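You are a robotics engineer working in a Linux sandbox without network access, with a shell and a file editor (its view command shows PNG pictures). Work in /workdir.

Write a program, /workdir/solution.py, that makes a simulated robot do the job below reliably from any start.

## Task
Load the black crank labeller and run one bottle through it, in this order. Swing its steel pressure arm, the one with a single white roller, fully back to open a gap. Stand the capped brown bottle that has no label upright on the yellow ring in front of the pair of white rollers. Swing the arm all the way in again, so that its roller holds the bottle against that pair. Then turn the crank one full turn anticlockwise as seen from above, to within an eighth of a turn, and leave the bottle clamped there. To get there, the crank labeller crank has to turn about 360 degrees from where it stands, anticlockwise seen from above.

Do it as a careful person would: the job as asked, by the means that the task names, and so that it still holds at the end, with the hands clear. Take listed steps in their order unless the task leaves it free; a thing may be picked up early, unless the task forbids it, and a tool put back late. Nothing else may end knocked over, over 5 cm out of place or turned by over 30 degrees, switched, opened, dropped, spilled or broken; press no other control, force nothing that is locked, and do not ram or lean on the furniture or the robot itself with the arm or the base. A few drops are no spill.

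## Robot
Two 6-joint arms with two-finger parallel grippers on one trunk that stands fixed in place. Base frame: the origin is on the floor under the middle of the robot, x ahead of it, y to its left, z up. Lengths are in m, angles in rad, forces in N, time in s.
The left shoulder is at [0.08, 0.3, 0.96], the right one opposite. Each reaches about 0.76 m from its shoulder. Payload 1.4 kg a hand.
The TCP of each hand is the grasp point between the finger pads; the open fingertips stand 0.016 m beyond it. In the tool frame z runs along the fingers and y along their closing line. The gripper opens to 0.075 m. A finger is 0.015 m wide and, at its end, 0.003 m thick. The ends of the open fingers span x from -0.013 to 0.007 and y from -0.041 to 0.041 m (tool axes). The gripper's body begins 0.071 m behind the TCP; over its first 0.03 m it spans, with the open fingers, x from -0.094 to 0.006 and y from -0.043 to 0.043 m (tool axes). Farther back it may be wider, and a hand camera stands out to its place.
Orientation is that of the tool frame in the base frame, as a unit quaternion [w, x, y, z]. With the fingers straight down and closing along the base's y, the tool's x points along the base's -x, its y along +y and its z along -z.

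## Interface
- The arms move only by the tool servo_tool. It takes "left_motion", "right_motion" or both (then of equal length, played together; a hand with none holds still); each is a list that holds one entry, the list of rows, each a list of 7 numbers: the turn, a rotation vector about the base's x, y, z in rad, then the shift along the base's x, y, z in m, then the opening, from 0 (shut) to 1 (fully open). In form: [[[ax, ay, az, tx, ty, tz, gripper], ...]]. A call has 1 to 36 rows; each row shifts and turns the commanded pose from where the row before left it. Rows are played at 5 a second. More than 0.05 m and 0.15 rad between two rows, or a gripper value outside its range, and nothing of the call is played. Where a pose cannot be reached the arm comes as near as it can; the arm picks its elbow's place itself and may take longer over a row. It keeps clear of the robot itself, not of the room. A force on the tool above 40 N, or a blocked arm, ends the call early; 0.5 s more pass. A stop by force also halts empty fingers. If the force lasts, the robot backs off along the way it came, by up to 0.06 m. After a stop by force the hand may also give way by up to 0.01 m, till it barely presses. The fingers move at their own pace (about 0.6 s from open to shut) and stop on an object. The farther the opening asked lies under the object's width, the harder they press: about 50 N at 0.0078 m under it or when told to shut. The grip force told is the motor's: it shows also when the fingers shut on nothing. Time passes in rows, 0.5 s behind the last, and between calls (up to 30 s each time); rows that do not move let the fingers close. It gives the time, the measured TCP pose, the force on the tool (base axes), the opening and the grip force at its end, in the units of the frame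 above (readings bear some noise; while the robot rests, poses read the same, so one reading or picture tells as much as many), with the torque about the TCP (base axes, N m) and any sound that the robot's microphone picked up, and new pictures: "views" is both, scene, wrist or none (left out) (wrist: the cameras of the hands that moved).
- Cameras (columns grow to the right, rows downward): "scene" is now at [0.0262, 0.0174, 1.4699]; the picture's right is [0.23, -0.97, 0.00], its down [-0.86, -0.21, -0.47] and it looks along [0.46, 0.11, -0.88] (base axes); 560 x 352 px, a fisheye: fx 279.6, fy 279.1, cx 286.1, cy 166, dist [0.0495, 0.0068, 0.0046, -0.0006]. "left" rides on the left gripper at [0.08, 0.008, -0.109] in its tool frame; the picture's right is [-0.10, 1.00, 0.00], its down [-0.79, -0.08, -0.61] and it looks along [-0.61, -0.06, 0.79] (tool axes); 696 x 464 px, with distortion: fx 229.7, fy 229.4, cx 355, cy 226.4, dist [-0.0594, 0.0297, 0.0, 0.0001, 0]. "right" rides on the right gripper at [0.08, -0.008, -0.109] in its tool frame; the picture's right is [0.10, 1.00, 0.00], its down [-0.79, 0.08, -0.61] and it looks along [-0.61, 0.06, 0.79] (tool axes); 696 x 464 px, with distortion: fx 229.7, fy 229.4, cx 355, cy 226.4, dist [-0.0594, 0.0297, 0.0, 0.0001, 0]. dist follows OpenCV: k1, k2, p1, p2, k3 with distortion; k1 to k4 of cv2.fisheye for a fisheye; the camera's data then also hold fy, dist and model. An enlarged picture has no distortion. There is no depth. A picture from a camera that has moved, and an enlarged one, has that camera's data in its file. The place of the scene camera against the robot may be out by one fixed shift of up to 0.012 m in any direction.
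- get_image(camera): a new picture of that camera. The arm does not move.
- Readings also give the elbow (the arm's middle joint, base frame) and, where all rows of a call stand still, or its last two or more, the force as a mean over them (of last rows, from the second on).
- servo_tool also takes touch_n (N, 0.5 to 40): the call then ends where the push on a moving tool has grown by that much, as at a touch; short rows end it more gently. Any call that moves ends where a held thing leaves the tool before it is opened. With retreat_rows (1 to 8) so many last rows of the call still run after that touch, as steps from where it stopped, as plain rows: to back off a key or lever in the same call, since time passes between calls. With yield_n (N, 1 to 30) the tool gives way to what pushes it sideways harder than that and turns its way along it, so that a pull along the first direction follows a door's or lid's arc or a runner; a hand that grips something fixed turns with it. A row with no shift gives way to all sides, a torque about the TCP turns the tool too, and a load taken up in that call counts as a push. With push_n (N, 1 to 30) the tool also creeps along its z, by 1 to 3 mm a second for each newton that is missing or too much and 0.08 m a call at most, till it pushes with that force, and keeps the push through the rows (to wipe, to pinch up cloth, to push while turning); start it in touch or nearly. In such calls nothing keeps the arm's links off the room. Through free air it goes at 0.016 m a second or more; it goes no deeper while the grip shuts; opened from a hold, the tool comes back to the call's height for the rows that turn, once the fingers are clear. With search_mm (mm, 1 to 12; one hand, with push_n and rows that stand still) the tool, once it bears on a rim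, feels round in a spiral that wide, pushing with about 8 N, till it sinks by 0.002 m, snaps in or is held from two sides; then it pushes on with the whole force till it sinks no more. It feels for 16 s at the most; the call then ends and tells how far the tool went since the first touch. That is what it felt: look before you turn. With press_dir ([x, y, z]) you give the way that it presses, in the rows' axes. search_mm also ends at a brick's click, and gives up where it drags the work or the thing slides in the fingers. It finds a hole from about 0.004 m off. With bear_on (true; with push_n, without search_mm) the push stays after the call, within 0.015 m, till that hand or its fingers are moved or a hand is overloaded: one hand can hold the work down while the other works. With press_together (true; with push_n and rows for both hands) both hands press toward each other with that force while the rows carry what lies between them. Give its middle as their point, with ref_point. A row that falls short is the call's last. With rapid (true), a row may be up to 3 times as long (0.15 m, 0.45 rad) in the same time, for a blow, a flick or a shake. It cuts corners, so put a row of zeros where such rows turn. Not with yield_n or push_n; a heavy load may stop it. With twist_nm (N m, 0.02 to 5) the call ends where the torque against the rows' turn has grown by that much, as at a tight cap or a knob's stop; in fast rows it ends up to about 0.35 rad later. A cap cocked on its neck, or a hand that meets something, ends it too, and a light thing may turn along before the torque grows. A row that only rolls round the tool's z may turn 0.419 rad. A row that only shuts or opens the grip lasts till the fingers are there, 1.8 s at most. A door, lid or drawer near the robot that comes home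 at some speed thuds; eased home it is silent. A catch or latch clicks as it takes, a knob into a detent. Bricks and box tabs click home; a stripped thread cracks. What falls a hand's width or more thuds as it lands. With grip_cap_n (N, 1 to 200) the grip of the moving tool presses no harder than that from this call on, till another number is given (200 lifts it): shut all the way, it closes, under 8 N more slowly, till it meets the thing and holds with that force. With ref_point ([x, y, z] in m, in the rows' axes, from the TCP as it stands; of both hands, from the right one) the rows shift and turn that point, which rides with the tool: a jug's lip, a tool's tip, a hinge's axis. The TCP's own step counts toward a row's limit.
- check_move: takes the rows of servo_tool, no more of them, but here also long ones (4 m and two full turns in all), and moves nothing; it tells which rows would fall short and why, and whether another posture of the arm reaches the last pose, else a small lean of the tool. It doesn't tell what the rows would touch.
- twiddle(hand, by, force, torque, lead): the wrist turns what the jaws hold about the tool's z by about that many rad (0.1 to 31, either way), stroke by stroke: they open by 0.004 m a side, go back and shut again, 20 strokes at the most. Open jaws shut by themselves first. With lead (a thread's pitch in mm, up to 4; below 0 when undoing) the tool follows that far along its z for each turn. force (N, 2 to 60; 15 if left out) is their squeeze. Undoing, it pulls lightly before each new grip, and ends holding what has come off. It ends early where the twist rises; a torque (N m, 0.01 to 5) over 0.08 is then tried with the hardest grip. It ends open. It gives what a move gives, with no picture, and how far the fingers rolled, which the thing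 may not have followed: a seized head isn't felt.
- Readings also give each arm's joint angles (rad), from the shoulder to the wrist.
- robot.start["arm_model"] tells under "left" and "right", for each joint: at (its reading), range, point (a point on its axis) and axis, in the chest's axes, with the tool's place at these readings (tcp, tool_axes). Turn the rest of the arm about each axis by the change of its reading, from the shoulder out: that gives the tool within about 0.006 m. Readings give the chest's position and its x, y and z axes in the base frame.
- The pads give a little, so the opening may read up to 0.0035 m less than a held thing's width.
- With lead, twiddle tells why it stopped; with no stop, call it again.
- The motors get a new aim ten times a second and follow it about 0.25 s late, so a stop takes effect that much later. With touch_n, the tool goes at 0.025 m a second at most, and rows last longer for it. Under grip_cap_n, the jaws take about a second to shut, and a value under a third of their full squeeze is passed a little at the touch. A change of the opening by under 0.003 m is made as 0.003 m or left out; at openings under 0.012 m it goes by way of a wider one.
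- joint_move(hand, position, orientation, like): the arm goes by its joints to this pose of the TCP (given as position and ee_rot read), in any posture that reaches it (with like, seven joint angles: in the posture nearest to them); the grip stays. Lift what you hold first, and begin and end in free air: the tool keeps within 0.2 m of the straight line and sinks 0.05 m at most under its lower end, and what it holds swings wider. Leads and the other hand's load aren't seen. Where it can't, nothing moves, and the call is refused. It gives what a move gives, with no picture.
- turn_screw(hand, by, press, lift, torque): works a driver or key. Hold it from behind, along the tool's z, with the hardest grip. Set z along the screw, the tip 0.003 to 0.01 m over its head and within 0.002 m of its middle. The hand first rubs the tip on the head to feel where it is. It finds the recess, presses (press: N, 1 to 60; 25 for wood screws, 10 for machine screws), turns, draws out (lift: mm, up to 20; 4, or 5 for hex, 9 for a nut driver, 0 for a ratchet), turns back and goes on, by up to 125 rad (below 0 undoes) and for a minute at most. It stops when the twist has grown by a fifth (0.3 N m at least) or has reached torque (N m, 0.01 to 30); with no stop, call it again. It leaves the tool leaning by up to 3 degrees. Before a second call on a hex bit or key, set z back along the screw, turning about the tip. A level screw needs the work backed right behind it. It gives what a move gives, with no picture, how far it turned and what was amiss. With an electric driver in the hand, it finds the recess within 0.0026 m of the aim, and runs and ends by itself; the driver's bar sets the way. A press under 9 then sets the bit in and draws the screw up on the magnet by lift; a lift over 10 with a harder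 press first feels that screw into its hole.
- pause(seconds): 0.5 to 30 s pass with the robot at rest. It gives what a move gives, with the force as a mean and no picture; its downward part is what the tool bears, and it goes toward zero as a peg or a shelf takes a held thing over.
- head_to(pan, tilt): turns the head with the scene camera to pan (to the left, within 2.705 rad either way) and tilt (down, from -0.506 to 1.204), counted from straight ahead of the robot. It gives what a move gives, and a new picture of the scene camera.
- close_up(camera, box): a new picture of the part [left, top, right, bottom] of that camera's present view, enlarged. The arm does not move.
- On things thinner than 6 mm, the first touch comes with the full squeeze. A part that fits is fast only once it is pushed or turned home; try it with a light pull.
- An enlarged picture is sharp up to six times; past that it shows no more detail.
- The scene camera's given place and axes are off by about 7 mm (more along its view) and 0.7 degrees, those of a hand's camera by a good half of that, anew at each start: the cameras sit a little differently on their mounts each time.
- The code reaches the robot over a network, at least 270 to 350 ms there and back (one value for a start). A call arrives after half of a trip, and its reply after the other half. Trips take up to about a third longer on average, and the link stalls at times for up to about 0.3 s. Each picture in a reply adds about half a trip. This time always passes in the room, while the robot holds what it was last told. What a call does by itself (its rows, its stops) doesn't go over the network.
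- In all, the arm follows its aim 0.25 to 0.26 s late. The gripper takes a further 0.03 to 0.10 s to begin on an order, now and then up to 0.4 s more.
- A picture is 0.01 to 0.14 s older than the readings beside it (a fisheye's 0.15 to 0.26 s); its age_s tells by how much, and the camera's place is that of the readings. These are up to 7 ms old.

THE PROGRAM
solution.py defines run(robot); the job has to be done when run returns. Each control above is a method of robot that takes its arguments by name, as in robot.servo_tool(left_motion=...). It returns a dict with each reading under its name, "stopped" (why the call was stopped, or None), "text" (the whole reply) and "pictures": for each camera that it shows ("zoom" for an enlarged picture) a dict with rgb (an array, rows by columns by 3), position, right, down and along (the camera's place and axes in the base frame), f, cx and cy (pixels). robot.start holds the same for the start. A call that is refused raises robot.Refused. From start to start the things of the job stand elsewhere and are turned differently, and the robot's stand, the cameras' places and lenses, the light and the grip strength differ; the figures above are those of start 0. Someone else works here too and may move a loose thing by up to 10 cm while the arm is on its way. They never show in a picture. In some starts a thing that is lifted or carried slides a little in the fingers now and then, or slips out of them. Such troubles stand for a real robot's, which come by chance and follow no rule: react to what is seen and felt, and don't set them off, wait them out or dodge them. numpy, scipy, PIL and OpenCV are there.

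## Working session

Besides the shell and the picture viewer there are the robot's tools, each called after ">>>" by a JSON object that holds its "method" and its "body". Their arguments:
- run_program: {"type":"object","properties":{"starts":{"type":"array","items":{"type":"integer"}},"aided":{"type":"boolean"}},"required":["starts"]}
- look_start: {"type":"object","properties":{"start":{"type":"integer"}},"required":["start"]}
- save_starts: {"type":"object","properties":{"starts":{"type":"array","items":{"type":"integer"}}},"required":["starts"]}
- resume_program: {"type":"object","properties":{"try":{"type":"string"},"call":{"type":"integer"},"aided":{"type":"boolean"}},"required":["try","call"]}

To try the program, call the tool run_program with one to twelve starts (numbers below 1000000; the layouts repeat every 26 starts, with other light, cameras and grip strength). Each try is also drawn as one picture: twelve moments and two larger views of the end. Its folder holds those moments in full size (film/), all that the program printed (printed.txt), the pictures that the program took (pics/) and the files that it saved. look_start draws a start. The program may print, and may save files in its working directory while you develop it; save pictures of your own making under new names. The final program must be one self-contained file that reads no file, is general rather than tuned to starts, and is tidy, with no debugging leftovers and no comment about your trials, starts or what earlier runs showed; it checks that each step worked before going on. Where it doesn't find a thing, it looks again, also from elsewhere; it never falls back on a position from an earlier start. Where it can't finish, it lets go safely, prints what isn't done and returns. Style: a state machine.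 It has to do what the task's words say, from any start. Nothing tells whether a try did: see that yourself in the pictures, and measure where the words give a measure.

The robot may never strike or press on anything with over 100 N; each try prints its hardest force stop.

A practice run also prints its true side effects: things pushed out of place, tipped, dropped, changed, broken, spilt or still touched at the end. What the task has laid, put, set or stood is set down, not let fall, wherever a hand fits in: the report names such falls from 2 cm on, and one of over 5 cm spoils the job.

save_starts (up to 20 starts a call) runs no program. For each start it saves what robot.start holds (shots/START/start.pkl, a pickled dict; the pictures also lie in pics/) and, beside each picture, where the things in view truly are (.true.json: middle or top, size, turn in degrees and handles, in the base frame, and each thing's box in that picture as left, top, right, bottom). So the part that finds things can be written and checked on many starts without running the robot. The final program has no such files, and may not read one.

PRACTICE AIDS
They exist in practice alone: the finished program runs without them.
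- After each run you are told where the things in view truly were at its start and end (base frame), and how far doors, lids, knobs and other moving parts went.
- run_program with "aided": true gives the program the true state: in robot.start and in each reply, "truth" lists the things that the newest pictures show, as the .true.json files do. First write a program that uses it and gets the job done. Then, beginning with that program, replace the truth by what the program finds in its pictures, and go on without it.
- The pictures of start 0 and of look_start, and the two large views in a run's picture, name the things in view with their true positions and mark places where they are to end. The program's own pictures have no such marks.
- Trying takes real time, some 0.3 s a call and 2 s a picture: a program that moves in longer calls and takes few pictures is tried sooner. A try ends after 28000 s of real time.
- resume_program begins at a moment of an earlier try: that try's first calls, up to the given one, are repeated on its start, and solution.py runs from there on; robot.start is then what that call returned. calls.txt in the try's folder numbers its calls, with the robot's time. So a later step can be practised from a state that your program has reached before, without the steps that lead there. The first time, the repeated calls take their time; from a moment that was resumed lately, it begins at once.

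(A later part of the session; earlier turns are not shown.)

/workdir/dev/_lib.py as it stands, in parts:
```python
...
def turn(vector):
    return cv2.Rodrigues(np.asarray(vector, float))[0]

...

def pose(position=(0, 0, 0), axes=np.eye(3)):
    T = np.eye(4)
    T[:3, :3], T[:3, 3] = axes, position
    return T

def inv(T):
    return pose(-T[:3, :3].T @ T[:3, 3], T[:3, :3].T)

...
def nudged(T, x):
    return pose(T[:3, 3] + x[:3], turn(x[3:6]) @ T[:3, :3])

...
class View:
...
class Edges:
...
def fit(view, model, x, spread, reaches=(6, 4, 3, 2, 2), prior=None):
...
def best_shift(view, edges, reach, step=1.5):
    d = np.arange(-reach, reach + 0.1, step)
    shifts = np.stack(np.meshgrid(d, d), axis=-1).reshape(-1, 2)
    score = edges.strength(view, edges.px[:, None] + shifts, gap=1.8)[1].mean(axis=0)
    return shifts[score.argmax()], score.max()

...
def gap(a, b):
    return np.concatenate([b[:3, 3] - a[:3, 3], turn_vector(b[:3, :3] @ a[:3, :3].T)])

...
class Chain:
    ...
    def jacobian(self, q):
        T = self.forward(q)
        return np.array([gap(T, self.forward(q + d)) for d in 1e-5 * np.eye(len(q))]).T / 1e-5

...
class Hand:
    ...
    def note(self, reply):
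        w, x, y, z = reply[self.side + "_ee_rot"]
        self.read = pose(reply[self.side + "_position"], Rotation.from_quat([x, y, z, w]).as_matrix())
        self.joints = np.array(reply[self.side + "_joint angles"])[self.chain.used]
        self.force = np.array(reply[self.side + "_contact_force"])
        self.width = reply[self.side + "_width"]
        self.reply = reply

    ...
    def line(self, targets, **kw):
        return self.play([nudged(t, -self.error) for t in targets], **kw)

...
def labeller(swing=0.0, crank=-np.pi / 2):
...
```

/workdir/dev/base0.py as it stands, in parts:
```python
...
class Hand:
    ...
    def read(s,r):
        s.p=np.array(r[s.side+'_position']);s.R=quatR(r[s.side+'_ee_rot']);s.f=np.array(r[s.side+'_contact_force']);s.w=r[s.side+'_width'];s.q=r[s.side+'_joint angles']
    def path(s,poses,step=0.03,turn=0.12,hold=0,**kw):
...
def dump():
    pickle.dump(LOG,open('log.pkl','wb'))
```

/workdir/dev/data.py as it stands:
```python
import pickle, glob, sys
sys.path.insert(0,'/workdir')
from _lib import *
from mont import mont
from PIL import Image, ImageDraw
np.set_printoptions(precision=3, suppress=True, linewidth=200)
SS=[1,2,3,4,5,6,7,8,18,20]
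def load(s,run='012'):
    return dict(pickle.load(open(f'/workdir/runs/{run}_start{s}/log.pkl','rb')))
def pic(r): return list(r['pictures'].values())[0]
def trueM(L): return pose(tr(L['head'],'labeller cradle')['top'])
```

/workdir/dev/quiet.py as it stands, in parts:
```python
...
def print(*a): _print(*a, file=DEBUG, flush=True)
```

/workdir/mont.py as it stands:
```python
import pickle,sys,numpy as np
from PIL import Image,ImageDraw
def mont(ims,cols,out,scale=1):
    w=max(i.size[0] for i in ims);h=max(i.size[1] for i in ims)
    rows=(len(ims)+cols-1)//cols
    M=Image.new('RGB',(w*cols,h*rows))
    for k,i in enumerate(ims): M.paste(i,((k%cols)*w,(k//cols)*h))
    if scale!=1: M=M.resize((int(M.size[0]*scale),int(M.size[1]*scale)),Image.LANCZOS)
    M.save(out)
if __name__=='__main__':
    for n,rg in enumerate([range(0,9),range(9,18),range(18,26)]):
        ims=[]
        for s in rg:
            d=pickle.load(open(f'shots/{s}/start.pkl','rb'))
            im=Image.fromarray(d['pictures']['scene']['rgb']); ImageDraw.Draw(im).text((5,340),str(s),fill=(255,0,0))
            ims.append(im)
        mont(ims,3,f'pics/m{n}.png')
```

```bash
cd /workdir/dev; cat > an3.py <<'E'
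from data import *
import itertools
from multiprocessing import Pool
class Fake:
    def __init__(s,st): s.start=st
def slow(v,cam0,pts):
    c=[]
    rng=np.random.default_rng(0)
    for k in range(40):
        c0=cam0@pose(rng.normal(0,[.012,.012,.012])*(k>0),turn([0,0,rng.normal(0,.06)*(k>0)])); e=Edges(v,pts,c0)
        if len(e.px)<20: continue
        s,sc=best_shift(v,e,48,2.)
        c.append((sc,c0@pose([0,0,0],turn([s[1]/v.focal[0],-s[0]/v.focal[0],0]))))
    c.sort(key=lambda t:-t[0]); out=[]
    for sc,c0 in c[:5]:
        x,q=fit(v,lambda x:(pts,nudged(c0,x)),np.zeros(6),[.02]*3+[.08]*3,(8,6,6,4,4,3,2,2,2))
        out.append((q,nudged(c0,x)))
    return max(out,key=lambda t:t[0])
def one(s):
    cv2.setNumThreads(1)
    L=load(s,'013'); M=trueM(L); res={}
    H={'L':Hand(Fake(L['start']),'left'),'R':Hand(Fake(L['start']),'right')}
    for tag,r in L.items():
        if tag[0] not in 'LR': continue
        h=H[tag[0]]; h.note(r); v=View(pic(r))
        q,cam=slow(v,inv(M)@v.pose,labeller())
        x,q2=fit(v,lambda x:(labeller(),nudged(cam,x)),np.zeros(6),[.02]*3+[.08]*3,(3,2,2))
        n=len(Edges(v,labeller(),cam).px)
        e=gap(h.read,M@cam@inv(h.mount))
        res[tag]=dict(q=q,n=n,cam=cam,e=e,joints=h.joints,read=h.read,pose=v.pose)
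    return res
if __name__=='__main__':
    R=dict(zip((3,5,20),Pool(2).map(one,(3,5,20)))); pickle.dump(R,open('R13.pkl','wb'))
    for s in R:
        print(s)
        for t,d in R[s].items(): print('  ',t,round(d['q'],2),d['n'],(d['e'][:3]*1000).round(1),np.degrees(d['e'][3:]).round(1),d['joints'].round(2) if s==3 else '')
E
time python3 an3.py
```

```text
3
   L0 0.51 370 [ 2.1 -1.3  7.9] [-1.4 -3.5 -1.8] [ 0.08  0.3   0.97  1.29  1.43 -0.22]
   L1 0.45 364 [ 1.5 -2.5  7.9] [-1.4 -3.4 -2. ] [ 0.05  0.51  0.86  1.22  1.31 -0.39]
   L2 0.53 339 [ 0.5 -3.6  5.1] [-2.3 -1.8 -1.5] [0.46 0.19 1.32 1.19 1.99 0.7 ]
   L3 0.48 298 [-6.  -4.3 15.9] [-0.6 -3.1 -2.3] [ 0.39 -0.37  2.1   0.19  1.61  0.02]
   L4 0.53 275 [-1.7 -3.  11.4] [-1.1 -3.2 -2.2] [ 0.19  0.56  0.86  0.88  1.34 -0.2 ]
   L5 0.56 201 [-2.6 -4.  12.2] [-1.5 -2.9 -2.1] [ 0.42  0.23  1.36  0.62  1.41 -0.12]
   L6 0.41 212 [-3.6 -7.  10.3] [-2.2 -2.1 -2.4] [0.7  0.16 1.51 0.61 1.62 0.05]
   L7 0.43 294 [-3.4 -7.1  7.3] [-2.2 -1.2 -2.4] [0.92 0.34 1.25 0.76 1.99 0.39]
   L8 0.35 259 [-4.6 -6.5  5.1] [-1.9 -0.2 -2.1] [1.14 0.45 1.15 0.76 2.36 0.63]
   L9 0.51 370 [ 2.5 -2.1  7.7] [-1.5 -3.3 -2. ] [ 0.08  0.32  0.96  1.29  1.43 -0.21]
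   R0 0.4 333 [  1.2  -0.4 -18.5] [-3.   5.2  1.2] [ 0.17 -0.1   1.29  1.36  1.48 -0.15]
   R1 0.56 330 [ 12.2  -1.3 -25.7] [-4.4  4.9  0.6] [0.37 0.09 1.41 0.59 1.59 0.01]
   R2 0.41 253 [ 18.5  -1.9 -29.6] [-4.9  4.1  0.2] [ 0.51 -0.04  1.92 -0.11  1.9   0.06]
   R3 0.52 273 [ 17.4   9.5 -23.3] [-2.8  4.7  0. ] [ 0.12  0.06  1.8  -0.05  0.83 -0.16]
   R4 0.22 268 [  3.8  -4.8 -21.5] [-7.2  6.   0.3] [ 0.76  0.19  1.66 -0.01  2.4   0.19]
   R5 0.49 165 [ 25.1   3.5 -32.9] [-4.3  4.2  0. ] [ 0.4   0.01  2.06 -0.31  1.54  1.56]
   R6 0.62 71 [ 25.4   3.8 -30.5] [-4.2  4.9 -0. ] [ 0.35  0.19  1.96 -0.52  1.73  1.57]
   R7 0.64 96 [ 28.2   9.  -26.5] [-2.2  4.3 -0.4] [ 0.12  0.33  1.78 -0.48  1.    1.54]
   R8 0.5 292 [ 17.2  -1.1 -28.1] [-5.   4.6  0.3] [ 0.48 -0.07  1.89  0.1   1.61  0.03]
   R9 0.13 298 [  4.9   2.2 -50.4] [-0.5  5.  -1.6] [0.41 0.34 1.24 0.32 1.55 0.  ]
   R10 0.53 333 [ 11.    1.3 -26.6] [-4.6  4.9  0.9] [0.38 0.1  1.42 0.57 1.59 0.01]
5
   L0 0.46 371 [ 3.2  5.3 -5.8] [-2.4  4.   3. ] 
   L1 0.44 364 [ 2.7  1.8 -5.7] [-2.3  4.3  2.9] 
   L2 0.47 340 [ 3.  11.2 -5.2] [-0.7  3.1  3.4] 
   L3 0.49 311 [  6.5   3.9 -10.9] [-1.7  4.6  1.1] 
   L4 0.53 334 [ 4.3  4.6 -8.7] [-2.1  4.9  2.1] 
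   L5 0.58 308 [  6.1   9.1 -10.5] [-1.2  5.   1.8] 
   L6 0.43 265 [  7.8  10.8 -10.8] [0.  4.5 2.1] 
   L7 0.34 323 [ 12.4   1.2 -11.3] [1.8 3.6 5. ] 
   L8 0.38 288 [ 12.5  14.6 -12. ] [0.8 2.2 1.5] 
   L9 0.48 368 [ 3.6  3.3 -6.5] [-2.2  4.1  2.7] 
   R0 0.43 334 [ 2.4  6.1 -2.8] [2.9 1.3 0.1] 
   R1 0.54 339 [ 6.1  2.  -1.2] [1.4 2.3 1.9] 
   R2 0.51 228 [ 8.5  0.8 -1.8] [0.1 1.7 2.9] 
   R3 0.55 236 [-2.5  1.9  3.3] [0.7 2.  2.8] 
   R4 0.42 150 [12.   0.2 -2. ] [-0.3  1.3  2.8] 
   R5 0.51 174 [ 6.9 -7.5 -6.4] [0.4 1.3 2.8] 
   R6 0.57 66 [ 4.2 -8.4 -3.1] [-0.   0.7  3.1] 
   R7 0.58 110 [ 6.3 -8.4 -3.2] [0.5 1.7 2.9] 
   R8 0.49 301 [ 5.5  1.5 -2. ] [0.6 2.1 2.4] 
   R9 0.63 163 [ 5.6  3.  -1.2] [0.6 2.2 2.6] 
   R10 0.53 338 [ 5.5  4.5 -1.6] [1.3 2.4 2.2] 
20
   L0 0.49 370 [ 5.1 -2.3 -5.4] [ 0.6  0.  -1.8] 
   L1 0.44 364 [ 4.4 -5.1 -5.5] [ 0.5 -0.2 -2. ] 
   L2 0.53 336 [ 4.8  1.1 -7.1] [ 1.   1.  -1.6] 
   L3 0.47 309 [ 5.6 -5.5 -2.6] [ 2.1 -0.2 -1.6] 
   L4 0.54 306 [ 5.  -5.  -4.8] [ 1.2 -0.1 -1.8] 
   L5 0.55 245 [ 5.5 -3.9 -5.9] [ 1.5 -0.4 -1.8] 
   L6 0.37 227 [ 5.5 -3.9 -7.7] [ 1.7 -0.5 -2. ] 
   L7 0.43 310 [ 7.5 -2.7 -8.1] [ 2.1 -0.1 -1.7] 
   L8 0.35 262 [ 9.4 -0.9 -8.5] [ 2.7  0.1 -1.8] 
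   L9 0.49 366 [ 5.1 -3.5 -5.8] [ 0.6  0.1 -1.9] 
   R0 0.44 336 [ -8.2   3.5 -15.6] [ 0.2  6.9 -1.5] 
   R1 0.54 333 [  1.6  -0.7 -30.2] [-1.1  7.5 -0.9] 
   R2 0.26 275 [ -0.2  -6.8 -33.5] [-2.4  7.2  1.1] 
   R3 0.3 284 [  4.5   1.5 -30.1] [-0.7  8.5 -0.5] 
   R4 0.48 254 [ 12.7  -1.6 -34.5] [-3.7  5.3 -0.1] 
   R5 0.49 184 [ 15.5   5.4 -31.1] [-1.1  7.  -0.3] 
   R6 0.35 83 [ 12.8   6.4 -23.6] [2.3 9.2 1.8] 
   R7 0.37 119 [  8.6   2.2 -20.3] [0.4 7.1 1. ] 
   R8 0.52 287 [  6.   -2.7 -35.5] [-1.8  7.6 -0.5] 
   R9 0.14 75 [ -0.3 -47.5  12.9] [ 9.5  3.2 -8.4] 
   R10 0.54 332 [  1.4   0.9 -31. ] [-1.1  7.5 -0.5] 
real	2m15.434s
user	3m6.353s
sys	0m21.889s
```

```bash
cd /workdir/dev; cat > an4.py <<'E'
from an3 import *
R=pickle.load(open('R13.pkl','rb'))
bad={3:['R4','R9'],5:['L7'],20:['R2','R3','R6','R7','R9']}
def basis(h,d,sq,st,sr,sb,sg):
    J=h.chain.jacobian(d['joints']); A=d['read'][:3,:3]; Z=np.zeros((3,3))
    tau=J[2]  # lever arms for weight at tcp
    return np.hstack([J*sq, np.vstack([A,Z])*st, np.vstack([Z,A])*sr, np.vstack([np.eye(3),Z])*sb, J*tau*sg])
for name,p in dict(const=None,joints=(.05,.005,.007,.002,0),jg=(.05,.005,.007,.002,.05),jt=(.05,.012,.007,.004,0),jtg=(.05,.012,.02,.004,.05)).items():
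  res=[]
  for s in R:
    L=load(s,'013')
    for side in ('left','right'):
        h=Hand(Fake(L['start']),side); ds=[d for t,d in R[s].items() if t[0]==side[0].upper() and t not in bad[s]]
        Bs=[basis(h,d,*p) if p else np.diag([.02]*3+[.06]*3) for d in ds]; W=1/np.array([.001]*3+[.004]*3)
        def solve(idx):
            A=np.vstack([Bs[i]*W[:,None] for i in idx]); b=np.concatenate([ds[i]['e']*W for i in idx])
            return np.linalg.solve(A.T@A+np.eye(A.shape[1]),A.T@b)
        loo=np.array([ds[i]['e']-Bs[i]@solve([j for j in range(len(ds)) if j!=i]) for i in range(len(ds))])
        one=np.array([ds[i]['e']-Bs[i]@solve([0 if side=='left' else 1]) for i in range(len(ds))])
        u=solve(range(len(ds)))
        if name in('joints','jtg'): print(name,s,side,'dq',np.degrees(u[:6]*p[0]).round(1),'tool',(u[6:9]*p[1]*1e3).round(1),np.degrees(u[9:12]*p[2]).round(1),'base',(u[12:15]*p[3]*1e3).round(1),'g',np.degrees(u[15:]*p[4]).round(1))
        res.append(np.r_[np.sqrt((loo**2).mean(0)),np.sqrt((one**2).mean(0))])
  m=np.mean(res,0); print(name,'LOO',(m[:3]*1e3).round(1),np.degrees(m[3:6]).round(2),'from one',(m[6:9]*1e3).round(1),np.degrees(m[9:]).round(2))
E
python3 an4.py
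```

```text
const LOO [5.  3.7 3.8] [0.99 0.74 0.53] from one [5.2 4.1 3.7] [1.08 0.8  0.6 ]
joints 3 left dq [-0.4 -0.2 -0.5 -2.2 -2.3 -1.4] tool [-2.1 -1.2 -0.1] [-0.1 -0.3  0. ] base [-8.1  2.7 -1.5] g [0. 0. 0. 0. 0. 0.]
joints 3 right dq [ 0.2  1.7 -1.5  5.7  1.  -2.2] tool [-1.4  0.2 11.6] [-0.2  0.2 -0. ] base [ 8.7  0.9 -1.9] g [0. 0. 0. 0. 0. 0.]
joints 5 left dq [-0.9  0.4  0.8  2.8 -1.2  3. ] tool [-6.9  4.6  0.1] [-0.2 -0.4 -0.1] base [ 8.2 -0.   0.9] g [0. 0. 0. 0. 0. 0.]
joints 5 right dq [-1.1 -0.1  0.3  1.  -3.7  0.2] tool [-7.1  1.9  5.1] [-0.2  0.2 -0. ] base [ 2.3 -2.3 -0.1] g [0. 0. 0. 0. 0. 0.]
joints 20 left dq [-0.4  0.4 -0.1  0.6 -1.  -2.4] tool [-3.  -2.3  5.6] [-0.1 -0.5  0.1] base [ 0.9 -1.4 -0.3] g [0. 0. 0. 0. 0. 0.]
joints 20 right dq [-0.6  2.6 -1.4  5.9 -0.2  0.6] tool [3.9 0.9 3. ] [0.  0.2 0. ] base [6.7 2.9 1.1] g [0. 0. 0. 0. 0. 0.]
joints LOO [1.3 1.8 1.9] [0.19 0.29 0.26] from one [3.9 4.  2.9] [0.3  0.29 0.29]
jg LOO [1.2 1.9 1.8] [0.17 0.26 0.27] from one [3.8 4.1 3.1] [0.3  0.28 0.29]
jt LOO [1.2 1.5 1.7] [0.19 0.29 0.26] from one [5.1 4.4 4. ] [0.36 0.31 0.28]
jtg 3 left dq [-0.5 -1.   0.2 -2.5 -2.4 -1.3] tool [-3.9 -1.3  0.7] [-0.1 -0.3  0.2] base [-9.9  3.  -1.3] g [ 0.  -1.8  0.9 -1.  -1.2 -0. ]
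jtg 3 right dq [ 0.4 -0.1 -1.5  6.1  1.2 -1.9] tool [-1.5  0.6 10.2] [-0.3  0.3 -0.2] base [16.   2.1 -4. ] g [ 0.  -1.1 -2.6  1.6 -0.5 -0.9]
jtg 5 left dq [-0.7 -0.2  0.7  3.1 -1.4  2.7] tool [-5.6  4.1 -0.2] [-0.5 -0.5 -0.5] base [11.3  1.2 -0. ] g [ 0.  -1.   0.5 -1.7 -0.  -0. ]
jtg 5 right dq [-0.9 -1.   0.3  1.2 -3.5  0.2] tool [-7.2  2.5  5.2] [-0.2  0.3  0. ] base [ 4.2 -2.9 -0.1] g [ 0.  -1.2 -1.1  1.5 -1.  -0.4]
jtg 20 left dq [-0.4 -0.6  0.3  0.5 -1.1 -2. ] tool [-3.4 -1.8  6.1] [-0.2 -0.5  0.3] base [ 1.5 -1.6 -0.7] g [ 0.  -1.6  0.5 -1.5 -1.1 -0. ]
jtg 20 right dq [-0.3  0.7 -1.3  5.6  0.3  0.7] tool [4.6 1.8 2.7] [-0.3  0.4  0.1] base [12.9  3.1  0.5] g [ 0.  -1.5 -2.3 -1.9 -1.5 -0.8]
jtg LOO [1.1 1.5 1.7] [0.18 0.26 0.28] from one [5.1 4.2 3.6] [0.4  0.31 0.31]
```

```bash
cd /workdir/dev
python3 - <<'E'
from data import *
ims=[]
for s,tag in [(8,'rfwd'),(2,'fwd')]:
    L=load(s); rgb=pic(L[tag])['rgb']
    x0,y0,x1,y1=170,175,550,400; k=3.6
    c=(255*(rgb[y0:y1,x0:x1]/255.)**.6).astype(np.uint8)
    im=Image.fromarray(cv2.resize(c,None,fx=k,fy=k,interpolation=cv2.INTER_CUBIC)); d=ImageDraw.Draw(im)
    for x in range(180,550,20): d.line([((x-x0+.5)*k,0),((x-x0+.5)*k,8)],fill='red'); d.text(((x-x0)*k-6,10),str(x),fill='red')
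    for y in range(180,400,20): d.line([(0,(y-y0+.5)*k),(8,(y-y0+.5)*k)],fill='red'); d.text((10,(y-y0)*k-3),str(y),fill='red')
    ims.append(im)
mont(ims,1,'/workdir/pics/z.png')
E
```

```text
(no output)
```

View /workdir/pics/z.png

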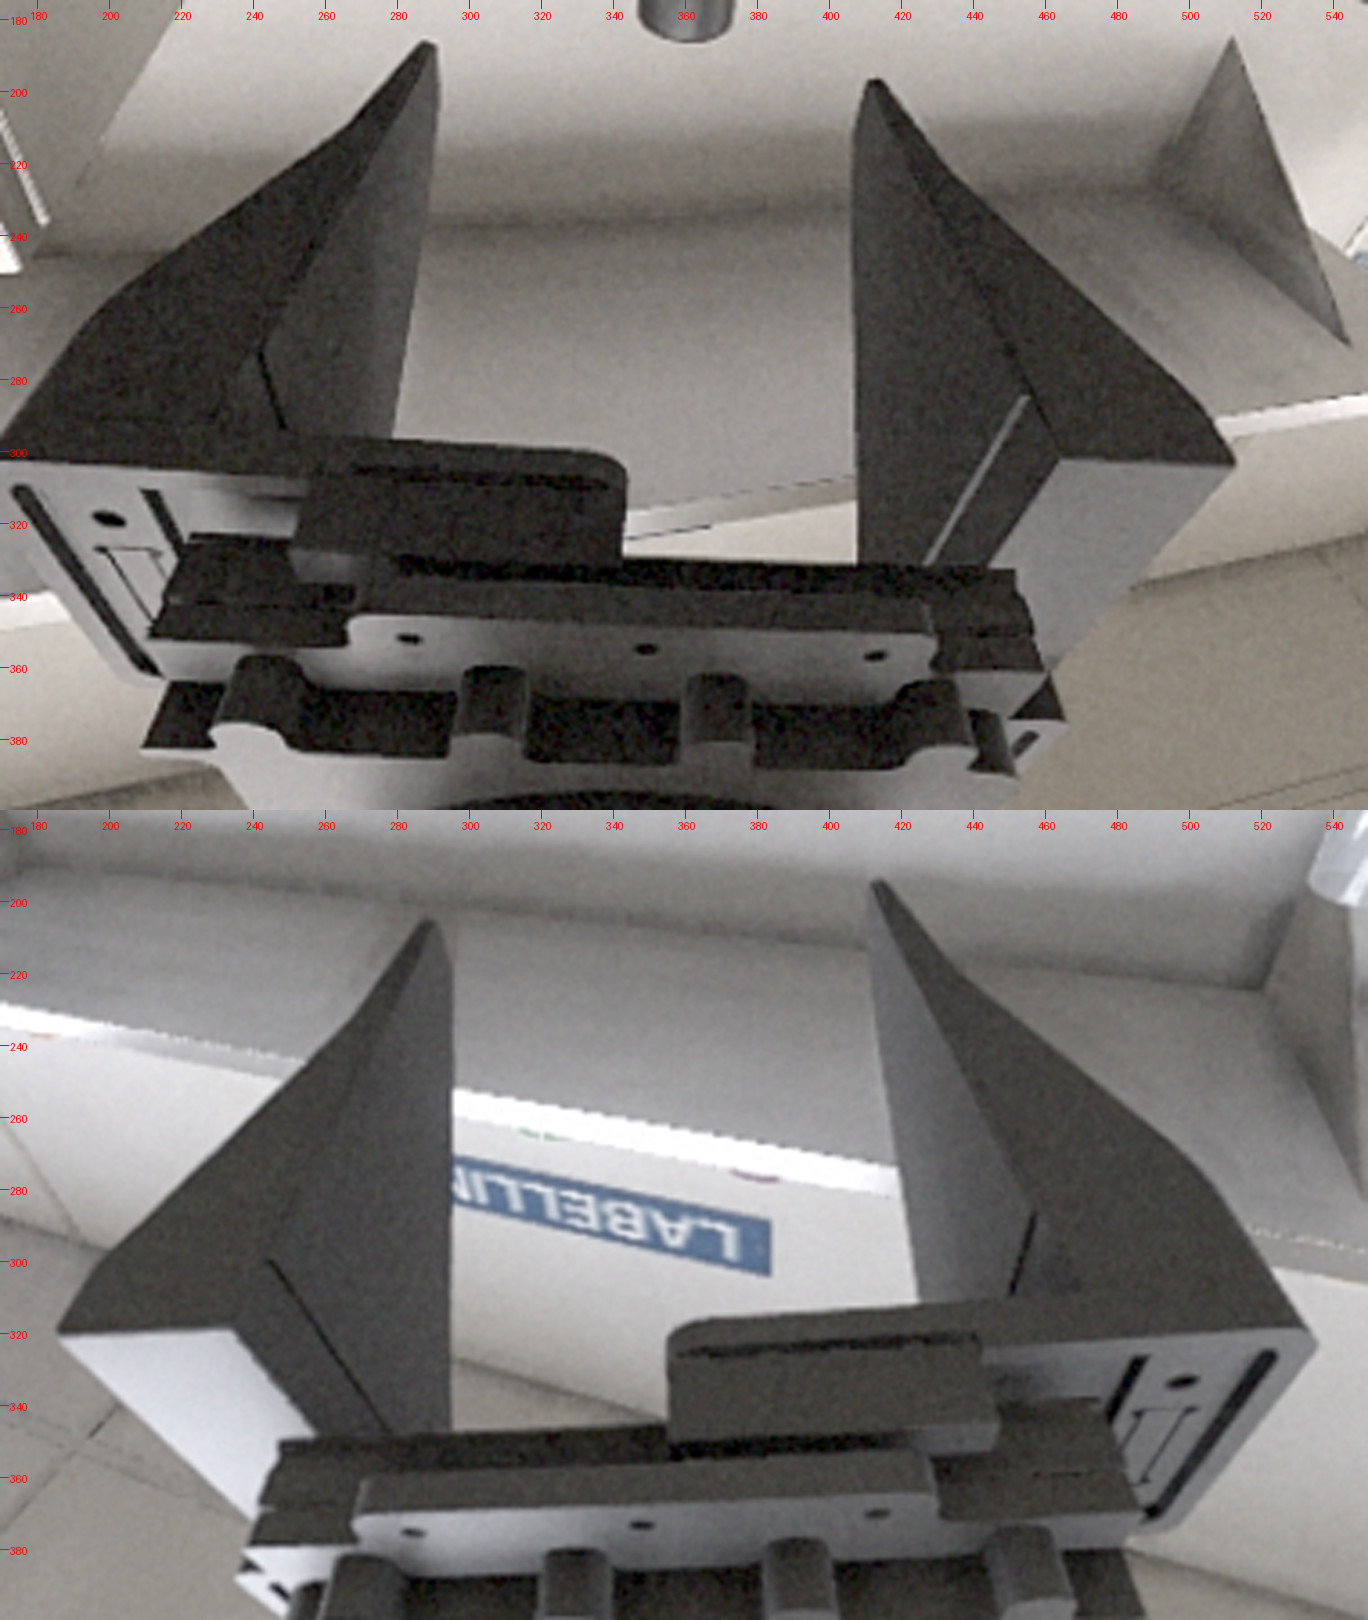

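```bash
mkdir -p /workdir/src; cd /workdir/src; cat > p1.py <<'E'
import cv2
import numpy as np
from scipy.linalg import block_diag
from scipy.optimize import least_squares
from scipy.spatial.transform import Rotation

UP = np.array([0.0, 0.0, 1.0])
DEG = np.pi / 180
RANDOM = np.random.default_rng(0)


# ---------------------------------------------------------------- geometry

def turn(vector):
    return cv2.Rodrigues(np.asarray(vector, float))[0]


def unit(v):
    return v / np.maximum(np.linalg.norm(v, axis=-1, keepdims=True), 1e-12)


def heading(angle):
    return np.array([np.cos(angle), np.sin(angle), 0.0])


def pose(position=(0, 0, 0), axes=np.eye(3)):
    frame = np.eye(4)
    frame[:3, :3], frame[:3, 3] = axes, position
    return frame


def pose_from_axes(position, axes):
    u, _, vt = np.linalg.svd(np.array(axes, float).T)
    return pose(position, u @ vt)


def inv(frame):
    return pose(-frame[:3, :3].T @ frame[:3, 3], frame[:3, :3].T)


def apply(frame, points):
    return np.asarray(points, float) @ frame[:3, :3].T + frame[:3, 3]


def nudged(frame, step):
    """The frame shifted by step[:3] and turned about its own origin by step[3:6]."""
    return pose(frame[:3, 3] + step[:3], turn(step[3:6]) @ frame[:3, :3])


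def gap(a, b):
    """The step that nudges frame a into frame b."""
    return np.concatenate([b[:3, 3] - a[:3, 3], Rotation.from_matrix(b[:3, :3] @ a[:3, :3].T).as_rotvec()])


def tool_axes(yaw, pitch, roll=0.0):
    """Fingers pointing along yaw and pitch below the horizon; at roll 0 they close sideways."""
    level = np.array([[-np.sin(pitch), 0, np.cos(pitch)], [0, 1, 0], [-np.cos(pitch), 0, -np.sin(pitch)]])
    return turn(yaw * UP) @ level @ turn(roll * UP)


def spread(*deviations):
    return np.diag(np.square(deviations))
E
cat > p2.py <<'E'


# ---------------------------------------------------------------- fitting outlines to pictures

BRIGHT, DARK = 1, -1


def sample(image, px):
    """The image's values at any array of pixel positions; NaN outside of it."""
    flat = px.reshape(-1, 2).astype(np.float32)
    grid = np.concatenate([flat, np.zeros((-len(flat) % 2048, 2), np.float32)]).reshape(-1, 2048, 2)
    values = cv2.remap(image, grid, None, cv2.INTER_LINEAR, borderValue=np.nan)
    return values.ravel()[:len(flat)].reshape(px.shape[:-1])


class View:
    """A picture with its camera."""

    def __init__(self, picture):
        self.rgb = np.asarray(picture["rgb"], np.float32)
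        self.pose = pose_from_axes(picture["position"], [picture[k] for k in ("right", "down", "along")])
        self.focal = np.array([picture["f"], picture.get("fy", picture["f"])], float)
        self.centre = np.array([picture["cx"], picture["cy"]], float)
        self.lens, self.dist = picture.get("model"), picture.get("dist")
        self.size = np.array(self.rgb.shape[1::-1])
        self.hidden = np.zeros(self.rgb.shape[:2], np.uint8)
        self.blurred = {}

    def project(self, points):
        """Pixel positions of points given in the camera's own frame."""
        xy = points[..., :2] / np.maximum(points[..., 2:], 1e-3)
        r2 = np.sum(xy ** 2, axis=-1, keepdims=True)
        if self.lens == "fisheye":
            r = np.sqrt(r2) + 1e-9
            angle = np.arctan(r)
            xy = xy * angle / r * (1 + sum(k * angle ** (2 * i + 2) for i, k in enumerate(self.dist)))
        elif self.lens == "radial":
            k1, k2, _, _, k3 = self.dist
            r2 = np.minimum(r2, 5.0)
            xy = xy * (1 + k1 * r2 + k2 * r2 ** 2 + k3 * r2 ** 3)
        return xy * self.focal + self.centre

    def hide(self, points):
        """Leave out what lies behind the hull of these points of the camera's frame."""
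        cv2.fillConvexPoly(self.hidden, cv2.convexHull(self.project(points).astype(np.int32)), 1)

    def grey(self, blur):
        if blur not in self.blurred:
            self.blurred[blur] = np.where(self.hidden, np.float32(np.nan),
                                          cv2.GaussianBlur(self.rgb.mean(axis=2), (0, 0), blur))
        return self.blurred[blur]


class Cylinder:
    """An upright cylinder; `ends` names the rims that show: t(op), b(ottom)."""

    def __init__(self, frame, radius, low, high, tone, ends="tb", count=8):
        self.frame, self.radius, self.low, self.high = frame, radius, low, high
        self.tone, self.ends, self.count = tone, ends, count

    def outline(self, eye):
        facing = np.arctan2(eye[1], eye[0])
        half = np.arccos(min(self.radius / np.hypot(eye[0], eye[1]), 0.99))
        s = (np.arange(self.count) + 0.5) / self.count
        rows = []
        for side in (-1, 1):
            out = np.tile(heading(facing + side * half), (self.count, 1))
            z = self.low + (self.high - self.low) * (0.05 + 0.9 * s)
            rows.append((self.radius * out + np.outer(z, UP), np.tile(UP, (self.count, 1)), out))
        for end, z, up in (("t", self.high, 1), ("b", self.low, -1)):
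            if end in self.ends:
                far = up * (eye[2] - z) > 0
                a = facing + far * np.pi + (np.pi - half if far else half) * 0.85 * (2 * s - 1)
                out = np.stack([np.cos(a), np.sin(a), 0 * a], axis=1)
                rows.append((self.radius * out + z * UP, out[:, [1, 0, 2]] * [-1, 1, 0], out + up * UP))
        points, along, out = (np.concatenate(column) for column in zip(*rows))
        return points, along, out, np.ones(len(points), bool)

    def blocks(self, eye, rays):
        a = np.sum(rays[:, :2] ** 2, axis=1) + 1e-12
        b = rays[:, :2] @ eye[:2] / a
        root = b ** 2 - (eye[:2] @ eye[:2] - self.radius ** 2) / a
        width = np.sqrt(np.maximum(root, 0))
        t = (np.array([[self.low], [self.high]]) - eye[2]) / (rays[:, 2] + 1e-12)
        near, far = np.maximum(-b - width, t.min(axis=0)), np.minimum(-b + width, t.max(axis=0))
        return (root > 0) & (near < far) & (near < 0.99) & (far > 0)


class Block:
    """A box with rounded edges; its lowest edges show only with `floor`."""

    def __init__(self, frame, low, high, rounding, tone, count=8, floor=False):
        self.frame, self.low, self.high = frame, np.array(low, float), np.array(high, float)
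        self.rounding, self.tone = rounding, tone
        ends = np.array([self.low + rounding, self.high - rounding])
        s = 0.05 + 0.9 * (np.arange(count) + 0.5) / count
        rows = []
        for k in np.flatnonzero(ends[1] - ends[0] > 0.012):
            i, j = (k + 1) % 3, (k + 2) % 3
            for a, b in np.ndindex(2, 2):
                if floor or (2, 0) not in ((i, a), (j, b)):
                    points, faces = np.empty((count, 3)), np.zeros((count, 3))
                    points[:, i], points[:, j], points[:, k] = ends[a, i], ends[b, j], np.interp(s, (0, 1), ends[:, k])
                    faces[:, i], faces[:, j] = 2 * a - 1, 2 * b - 1
                    rows.append((points, np.tile(np.eye(3)[k], (count, 1)), faces))
        self.points, self.along, self.faces = (np.concatenate(column) for column in zip(*rows))

    def outline(self, eye):
        out = unit(np.cross(self.along, self.points - eye))
        out *= np.sign(np.sum(out * self.faces, axis=1, keepdims=True))
        return self.points + self.rounding * out, self.along, out, np.all(out * self.faces >= 0, axis=1)

    def blocks(self, eye, rays):
        inset = 0.3 * self.rounding
        t = (np.array([self.low + inset, self.high - inset])[:, None] - eye) / (rays + 1e-12)
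        near, far = t.min(axis=0).max(axis=1), t.max(axis=0).min(axis=1)
        return (near < far) & (near < 0.99) & (far > 0)


class Wire:
    """An edge along a chain of corners; out(points) tells on which side the background lies."""

    def __init__(self, frame, corners, out, tone, count=1):
        self.frame, self.tone = frame, tone
        corners, s = np.array(corners, float), (np.arange(count)[:, None, None] + 0.5) / count
        self.points = (corners[:-1] * (1 - s) + corners[1:] * s).reshape(-1, 3)
        self.along, self.out = np.tile(unit(np.diff(corners, axis=0)), (count, 1)), out(self.points)

    def outline(self, eye):
        return self.points, self.along, self.out, np.ones(len(self.points), bool)

    def blocks(self, eye, rays):
        return np.zeros(len(rays), bool)


def outlines(parts, camera):
    """Outline points of the parts as the camera sees them: place, direction, outer side, use, part."""
    rows = []
    for k, part in enumerate(parts):
        points, along, out, used = part.outline(apply(inv(part.frame), camera[:3, 3]))
        axes = part.frame[:3, :3].T
        rows.append((apply(part.frame, points), along @ axes, out @ axes, used, np.full(len(points), k)))
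    return [np.concatenate(column) for column in zip(*rows)]


class Edges:
    """The edges that a model should show in a view. model(x) gives the parts and the camera's pose."""

    def __init__(self, view, model, x):
        self.view, self.model, self.x = view, model, x
        parts, camera = model(x)
        points, along, out, used, owner = outlines(parts, camera)
        eye, to_camera = camera[:3, 3], inv(camera)
        across = unit(np.cross(along, points - eye))
        across *= np.sign(np.sum(across * out, axis=1, keepdims=True))
        px, ahead, beside = (view.project(apply(to_camera, points + 1e-4 * d)) for d in (0, along, across))
        tangent = unit(ahead - px)
        normal = tangent[:, ::-1] * [1, -1]
        normal *= np.sign(np.sum(normal * (beside - px), axis=1, keepdims=True))
        used &= (apply(to_camera, points)[:, 2] > 0.03) & np.isfinite(sample(view.grey(0.7), px))
        for k, part in enumerate(parts):
            to_part = inv(part.frame)
            used &= (owner == k) | ~part.blocks(apply(to_part, eye), (points - eye) @ to_part[:3, :3].T)
        self.used, self.px, self.normal, self.tangent = used, px[used], normal[used], tangent[used]
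        self.owner = owner[used]
        self.tone = np.array([part.tone for part in parts])[self.owner]

    def flow(self, directions):
        """How far the edge points move in the picture for a step along each column of `directions`."""
        moved = []
        for step in directions.T:
            parts, camera = self.model(self.x + 0.01 * step)
            moved.append(self.view.project(apply(inv(camera), outlines(parts, camera)[0][self.used])) - self.px)
        flow = 100 * np.stack(moved, axis=-1)
        size = np.abs(flow).max(axis=(1, 2))
        flow[size > 20 * np.percentile(size, 90)] = 0
        return flow

    def contrast(self, shifts, width=1.0):
        """Step in brightness across each edge at each of its shifts: in grey levels, and from -1 to 1."""
        grey, px = self.view.grey(0.7 * width), self.px[:, None] + shifts
        inner, outer = (sample(grey, px + side * width * self.normal[:, None]) for side in (-1, 1))
        step = self.tone[:, None] * (inner - outer)
        return np.nan_to_num(step), np.nan_to_num(step / (np.abs(step) + 3 + 0.08 * (inner + outer)))

    def match(self, reach):
        """Offset and strength of the best real edge within reach of each edge point."""
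        d = np.arange(-reach - 0.5, reach + 0.75, 0.5)
        shifts = d[None, :, None] * self.normal[:, None]
        step, strength = np.mean([self.contrast(shifts + t * self.tangent[:, None]) for t in (-1.2, 0, 1.2)], axis=0)
        a, b, c = step[:, :-2], step[:, 1:-1], step[:, 2:]
        merit = np.where((b >= a) & (b > c), strength[:, 1:-1], 0) * np.exp(-(d[1:-1] / reach) ** 2)
        n, best = np.arange(len(merit)), merit.argmax(axis=1)
        a, b, c = a[n, best], b[n, best], c[n, best]
        offset = d[best + 1] + 0.25 * np.clip((c - a) / np.maximum(2 * b - a - c, 1e-6), -1, 1)
        return offset, np.where(merit[n, best] > 0, strength[n, best + 1], 0)

    def quality(self, parts=None):
        """Mean contrast on the outline, or on that of some of the parts."""
        chosen = np.ones(len(self.px), bool) if parts is None else np.isin(self.owner, parts)
        return float(self.contrast(np.zeros(2))[1][chosen].sum() / max(chosen.sum(), 12)) if chosen.any() else 0.0


def search(view, model, mean, cov, count=3000):
    """Random search within the prior, narrowing round by round. Gives the score and the best guess."""
    edges, root = Edges(view, model, mean), np.linalg.cholesky(cov)
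    if len(edges.px) < 12:
        return 0.0, mean
    flow = edges.flow(root)
    slopes = np.einsum("nkd,nk->nd", flow, edges.normal)
    stiffness = slopes.T @ slopes / len(slopes)
    guesses = 1.3 * RANDOM.normal(size=(count, len(mean)))
    for width in np.geomspace(np.clip(np.sqrt(np.trace(stiffness)) / 4, 1.5, 6), 1.2, 5):
        score = edges.contrast((flow @ guesses.T).transpose(0, 2, 1), width)[1].mean(axis=0)
        score -= 0.004 * np.sum(guesses ** 2, axis=1)
        best = guesses[np.argsort(-score)[:25]]
        scatter = np.linalg.inv(4 * np.eye(len(mean)) + stiffness * len(mean) / width ** 2)
        guesses = np.concatenate([best, np.repeat(best, 40, axis=0) +
                                  RANDOM.multivariate_normal(0 * mean, scatter, 1000)])
    return score.max(), mean + root @ best[0]


class Fit:
    """The model's parameters x that best explain a view, given their prior mean and covariance."""

    def __init__(self, view, model, mean, cov, count=3000):
        mean, root = np.array(mean, float), np.linalg.cholesky(cov)
        self.x, self.cov = search(view, model, mean, cov, count)[1], cov
        for reach in (6, 4, 3, 2, 2):
            edges = Edges(view, model, self.x)
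            if len(edges.px) < 12:
                break
            offset, strength = edges.match(reach)
            slopes, step = np.einsum("nkd,nk->nd", edges.flow(root), edges.normal), 0 * mean
            for scale in reach * np.array([1, 0.5, 0.3, 0.25]):
                weighted = slopes.T * strength ** 2 / (1 + ((offset - slopes @ step) / scale) ** 2)
                information = weighted @ slopes + np.eye(len(mean))
                step = np.linalg.solve(information, weighted @ offset - np.linalg.solve(root, self.x - mean))
            self.x, self.cov = self.x + root @ step, root @ np.linalg.inv(information) @ root.T
        self.edges = Edges(view, model, self.x)
        self.quality = self.edges.quality()
E
cat > /workdir/dev/data.py <<'E'
import pickle, glob, sys, time, os
sys.path.insert(0,'/workdir')
for _f in sorted(glob.glob('/workdir/src/p[1-9].py')): exec(compile(open(_f).read(),_f,'exec'))
from mont import mont
from PIL import Image, ImageDraw
cv2.setNumThreads(1)
np.set_printoptions(precision=3, suppress=True, linewidth=200)
SS=[1,2,3,4,5,6,7,8,18,20]
def load(s,run='012'):
    return dict(pickle.load(open(f'/workdir/runs/{run}_start{s}/log.pkl','rb')))
def pic(r): return list(r['pictures'].values())[0]
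def tr(r, name):
    for t in r.get('truth', []):
        if t['name'] == name: return t
    return {}
def trueM(L): return pose(tr(L['head'],'labeller cradle')['top'])
class Fake:
    def __init__(s,st): s.start=st
def draw(edges, scale=1, text='', gamma=.7, crop=None):
    v=edges.view; rgb=(255*(v.rgb/255)**gamma).astype(np.uint8); rgb[v.hidden>0,2]=140
    im = cv2.resize(np.ascontiguousarray(rgb), None, fx=scale, fy=scale, interpolation=cv2.INTER_CUBIC)
    if len(edges.px):
      off, st = edges.match(2)
      for p, s, o in zip(edges.px, st, off):
        q = (p + 0.5) * scale - 0.5
        cv2.circle(im, (int(q[0] * 16), int(q[1] * 16)), 18, (0, 255, 0) if s > 0.25 and abs(o) < 0.8 else (255, 255, 0) if s > 0.25 else (255, 0, 0), -1, cv2.LINE_AA, 4)
    im=Image.fromarray(im)
    if crop: im=im.crop([int(c*scale) for c in crop])
    if v.size[0]==696: im=im.rotate(180)
    ImageDraw.Draw(im).text((4,4),text,fill=(255,0,0))
    return im
from multiprocessing import Pool
def pmap(f,xs):
    with Pool(2) as p: return p.map(f,xs)
E
cd /workdir/dev; export OMP_NUM_THREADS=1 OPENBLAS_NUM_THREADS=1; cat > fing.py <<'E'
from data import *
def nominal(side):
    s=1 if side=='left' else -1
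    st=pickle.load(open('/workdir/shots/0/start.pkl','rb'))
    ms=[]
    for k in range(26):
        st=pickle.load(open(f'/workdir/shots/{k}/start.pkl','rb'))
        w,x,y,z=st[side+'_ee_rot']; T=pose(st[side+'_position'],Rotation.from_quat([x,y,z,w]).as_matrix())
        ms.append(inv(T)@View(st['pictures'][side]).pose)
    m=np.mean(ms,0); print(side,m,np.std(ms,0)[:3,3]); return pose_from_axes(m[:3,3],m[:3,:3].T)
N={s:nominal(s) for s in ('left','right')}
v=View(pic(load(8)['rfwd']))
def back(px,axis,val):
    xy=cv2.undistortPoints(np.array([[px]],float),np.array([[v.focal[0],0,v.centre[0]],[0,v.focal[1],v.centre[1]],[0,0,1]]),v.dist)[0,0]
    d=N['right'][:3,:3]@np.r_[xy,1]; o=N['right'][:3,3]; return (o+d*(val-o[axis])/d[axis]).round(4)
for p in [(286,187),(267,209),(200,258),(169,298),(414,197),(433,222),(499,286),(513,303)]: print('outer',back(p,0,.006))
for p in [(291,189),(292,199),(279,296)]: print('inner',back(p,1,-.0375))
for p in [(409,199),(406,216),(408,330)]: print('inner',back(p,1,.0375))
for p in [(343,305),(250,297),(210,382),(465,375)]: print('body',back(p,0,.006))
E
python3 fing.py
```

```text
left [[-0.098 -0.787 -0.609  0.08 ]
 [ 0.995 -0.077 -0.06   0.008]
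 [ 0.001 -0.612  0.791 -0.109]
 [ 0.     0.     0.     1.   ]] [0. 0. 0.]
right [[ 0.098 -0.787 -0.609  0.08 ]
 [ 0.995  0.077  0.059 -0.008]
 [ 0.    -0.612  0.791 -0.109]
 [ 0.     0.     0.     1.   ]] [0. 0. 0.]
outer [ 0.006 -0.045  0.023]
outer [ 0.006 -0.05  -0.003]
outer [ 0.006 -0.066 -0.043]
outer [ 0.006 -0.066 -0.062]
outer [0.006 0.039 0.024]
outer [ 0.006  0.045 -0.003]
outer [ 0.006  0.062 -0.047]
outer [ 0.006  0.064 -0.056]
inner [ 0.015 -0.037  0.005]
inner [ 0.008 -0.037  0.005]
inner [-0.025 -0.037 -0.037]
inner [0.002 0.037 0.029]
inner [-0.01   0.037  0.025]
inner [-0.051  0.037 -0.038]
body [ 0.006 -0.005 -0.06 ]
body [ 0.006 -0.039 -0.06 ]
body [ 0.006 -0.04  -0.087]
body [ 0.006  0.033 -0.083]
```

```bash
cd /workdir/dev; export OMP_NUM_THREADS=1 OPENBLAS_NUM_THREADS=1; cat > fing2.py <<'E'
from data import *
def mount(st,side):
    w,x,y,z=st[side+'_ee_rot']; T=pose(st[side+'_position'],Rotation.from_quat([x,y,z,w]).as_matrix())
    return inv(T)@View(st['pictures'][side]).pose
sts=[pickle.load(open(f'/workdir/shots/{k}/start.pkl','rb')) for k in range(26)]
N={}
for side in ('left','right'):
    m=np.mean([mount(s,side) for s in sts],0); N[side]=pose_from_axes(m[:3,3],m[:3,:3].T)
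np.set_printoptions(precision=4); print(N['left'][:3,3],N['right'][:3,3])
def fingers(p):
    outer=np.array([[.006,p[0],.016],[.006,p[1],-.005],[.006,p[2],-.044],[.006,p[3],-.055]])
    inner=np.array([[p[4],.0375,.014],[p[5],.0375,-.03]])
    parts=[]
    for s in (-1,1):
        parts+=[Wire(pose(),outer*[1,s,1],lambda q,s=s:0*q+[0,s,0],DARK,8),Wire(pose(),inner*[1,s,1],lambda q:0*q+[-1,0,0],DARK,14),
                Wire(pose(),[[p[6],s*.0383,.016],[p[6],s*.0402,.016]],lambda q:0*q+UP,DARK,3)]
    return parts
P=np.array([.041,.047,.063,.065,-.007,-.034,.006])
data=[(side,View(s['pictures'][side])) for s in sts for side in ('left','right')]
good=[(side,View(pic(load(s)[t]))) for s in SS for side,t in (('left','fwd'),('right','rfwd'),('right','rlook'))]
C=spread(*[.003]*3,*[.005]*3)
def cam(a):
    side,v=(data+good)[a]; f=Fit(v,lambda x:(fingers(P),nudged(N[side],x)),np.zeros(6),C); return f.x,f.quality
for it in range(4):
    R=pmap(cam,range(len(data+good)))
    X=np.array([r[0] for r in R]);Q=np.array([r[1] for r in R])
    A=[];b=[]
    sel=[i for i in range(len(Q)) if Q[i]>.45 and (i<52 or (i-52)%3<2)]
    m=np.array([X[i]*([1,1,1,1,1,1]) for i in sel]).mean(0); m[[1,3,5]]=0
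    for i in range(52,len(Q)):
        side,v=(data+good)[i]
        if Q[i]<.45: continue
        e=Edges(v,lambda p:(fingers(p),nudged(N[side],X[i]-m)),P); off,st=e.match(3)
        A.append(np.einsum('nkd,nk->nd',e.flow(np.eye(7)*.01),e.normal)*st[:,None]); b.append(off*st)
    P=P+.01*np.linalg.lstsq(np.vstack(A),np.concatenate(b),rcond=None)[0]
    print('n',len(sel),'mean',m,'sd',X[sel].std(0),'P',P)
print(Q.round(2)); print((X[52:,:3]*1e3).round(1).reshape(-1,9)); print((np.array([X[2*s:2*s+2,:3].ravel() for s in SS])*1e3).round(1))
ims=[]
for i in (52,53,54,55,2,3):
    side,v=(data+good)[i]; ims.append(draw(Edges(v,lambda x:(fingers(P),nudged(N[side],x)),X[i]),2,crop=(170,175,550,330)))
mont(ims,2,'/workdir/pics/z.png')
E
time python3 fing2.py
```

```text
[ 0.0801  0.0079 -0.109 ] [ 0.08   -0.0078 -0.109 ]
n 20 mean [0.0032 0.     0.0026 0.     0.0005 0.    ] sd [0.004  0.0021 0.0032 0.0034 0.001  0.0018] P [ 0.0388  0.0458  0.064   0.0647 -0.0073 -0.0372  0.0049]
n 10 mean [ 0.0022  0.      0.0004  0.     -0.0005  0.    ] sd [0.0055 0.0023 0.0031 0.0014 0.0019 0.001 ] P [ 0.0397  0.0437  0.0636  0.0631 -0.0088 -0.039   0.0052]
n 13 mean [ 0.0013  0.      0.0007  0.     -0.0005  0.    ] sd [0.0043 0.0022 0.0044 0.0016 0.0017 0.0009] P [ 0.0389  0.0424  0.0636  0.0617 -0.0094 -0.0394  0.004 ]
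n 15 mean [-0.0014  0.      0.0008  0.     -0.0004  0.    ] sd [0.0036 0.0021 0.0043 0.0013 0.0011 0.0011] P [ 0.0402  0.0429  0.0611  0.0621 -0.0072 -0.0373  0.0051]
[0.33 0.35 0.36 0.27 0.34 0.33 0.29 0.3  0.23 0.35 0.33 0.27 0.31 0.26 0.33 0.36 0.32 0.29 0.36 0.35 0.33 0.34 0.33 0.33 0.37 0.37 0.28 0.36 0.37 0.35 0.35 0.32 0.31 0.37 0.32 0.38 0.31 0.28 0.32
 0.32 0.22 0.39 0.33 0.3  0.32 0.37 0.33 0.31 0.29 0.32 0.26 0.31 0.45 0.5  0.51 0.46 0.5  0.53 0.44 0.49 0.52 0.46 0.49 0.52 0.41 0.53 0.51 0.44 0.52 0.53 0.45 0.51 0.53 0.45 0.53 0.55 0.46 0.5
 0.53 0.44 0.5  0.51]
[[ 1.3 -1.2  1.8  3.4  4.9 -1.3  3.5  4.9 -1.4]
 [-2.5  2.1  1.5 -2.5 -2.5  2.2 -2.5 -2.5  2.3]
 [-4.7 -0.8  3.3 -3.5  1.8  7.4 -3.5  1.8  7.5]
 [-2.8  2.3  7.3 -4.  -0.6 -2.  -3.9 -0.6 -1.8]
 [-6.6  2.3  0.8 -9.2  2.1  4.4 -9.2  2.1  4.4]
 [ 7.7  1.3 -0.5 -1.   1.2 -3.8 -0.9  1.2 -3.8]
 [-4.   1.4  6.5  2.5 -2.4 -5.3  2.7 -2.4 -5.2]
 [-0.8  1.4  3.  -5.4  3.  -1.8 -5.3  3.  -1.5]
 [-0.6  1.6  3.5  3.8 -1.7 -6.6  3.8 -1.7 -6.6]
 [-4.3 -1.8  8.1  3.   2.1 -1.4  2.9  2.1 -1.4]]
[[ 1.3 -1.2  1.8  3.   4.7 -1.2]
 [-2.5  2.1  1.4 -2.5 -2.5  1.4]
 [-4.6 -0.8  2.7 -3.4  1.8  6.1]
 [ 0.4  2.4  8.1 -4.  -0.6 -2.1]
 [-6.7  2.2  0.9 -8.7  2.3  2.9]
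 [ 7.4  1.3 -0.1  3.4  1.1  1.2]
 [-3.9  1.5  5.8  2.3 -2.4 -4.9]
 [-0.7  1.4  2.8 -5.5  3.  -1.6]
 [-0.6  1.6  3.2  3.5 -1.7 -5.9]
 [-1.2 -1.9  8.5  2.8  2.1 -1.3]]
real	0m14.214s
user	0m21.834s
sys	0m2.766s
```

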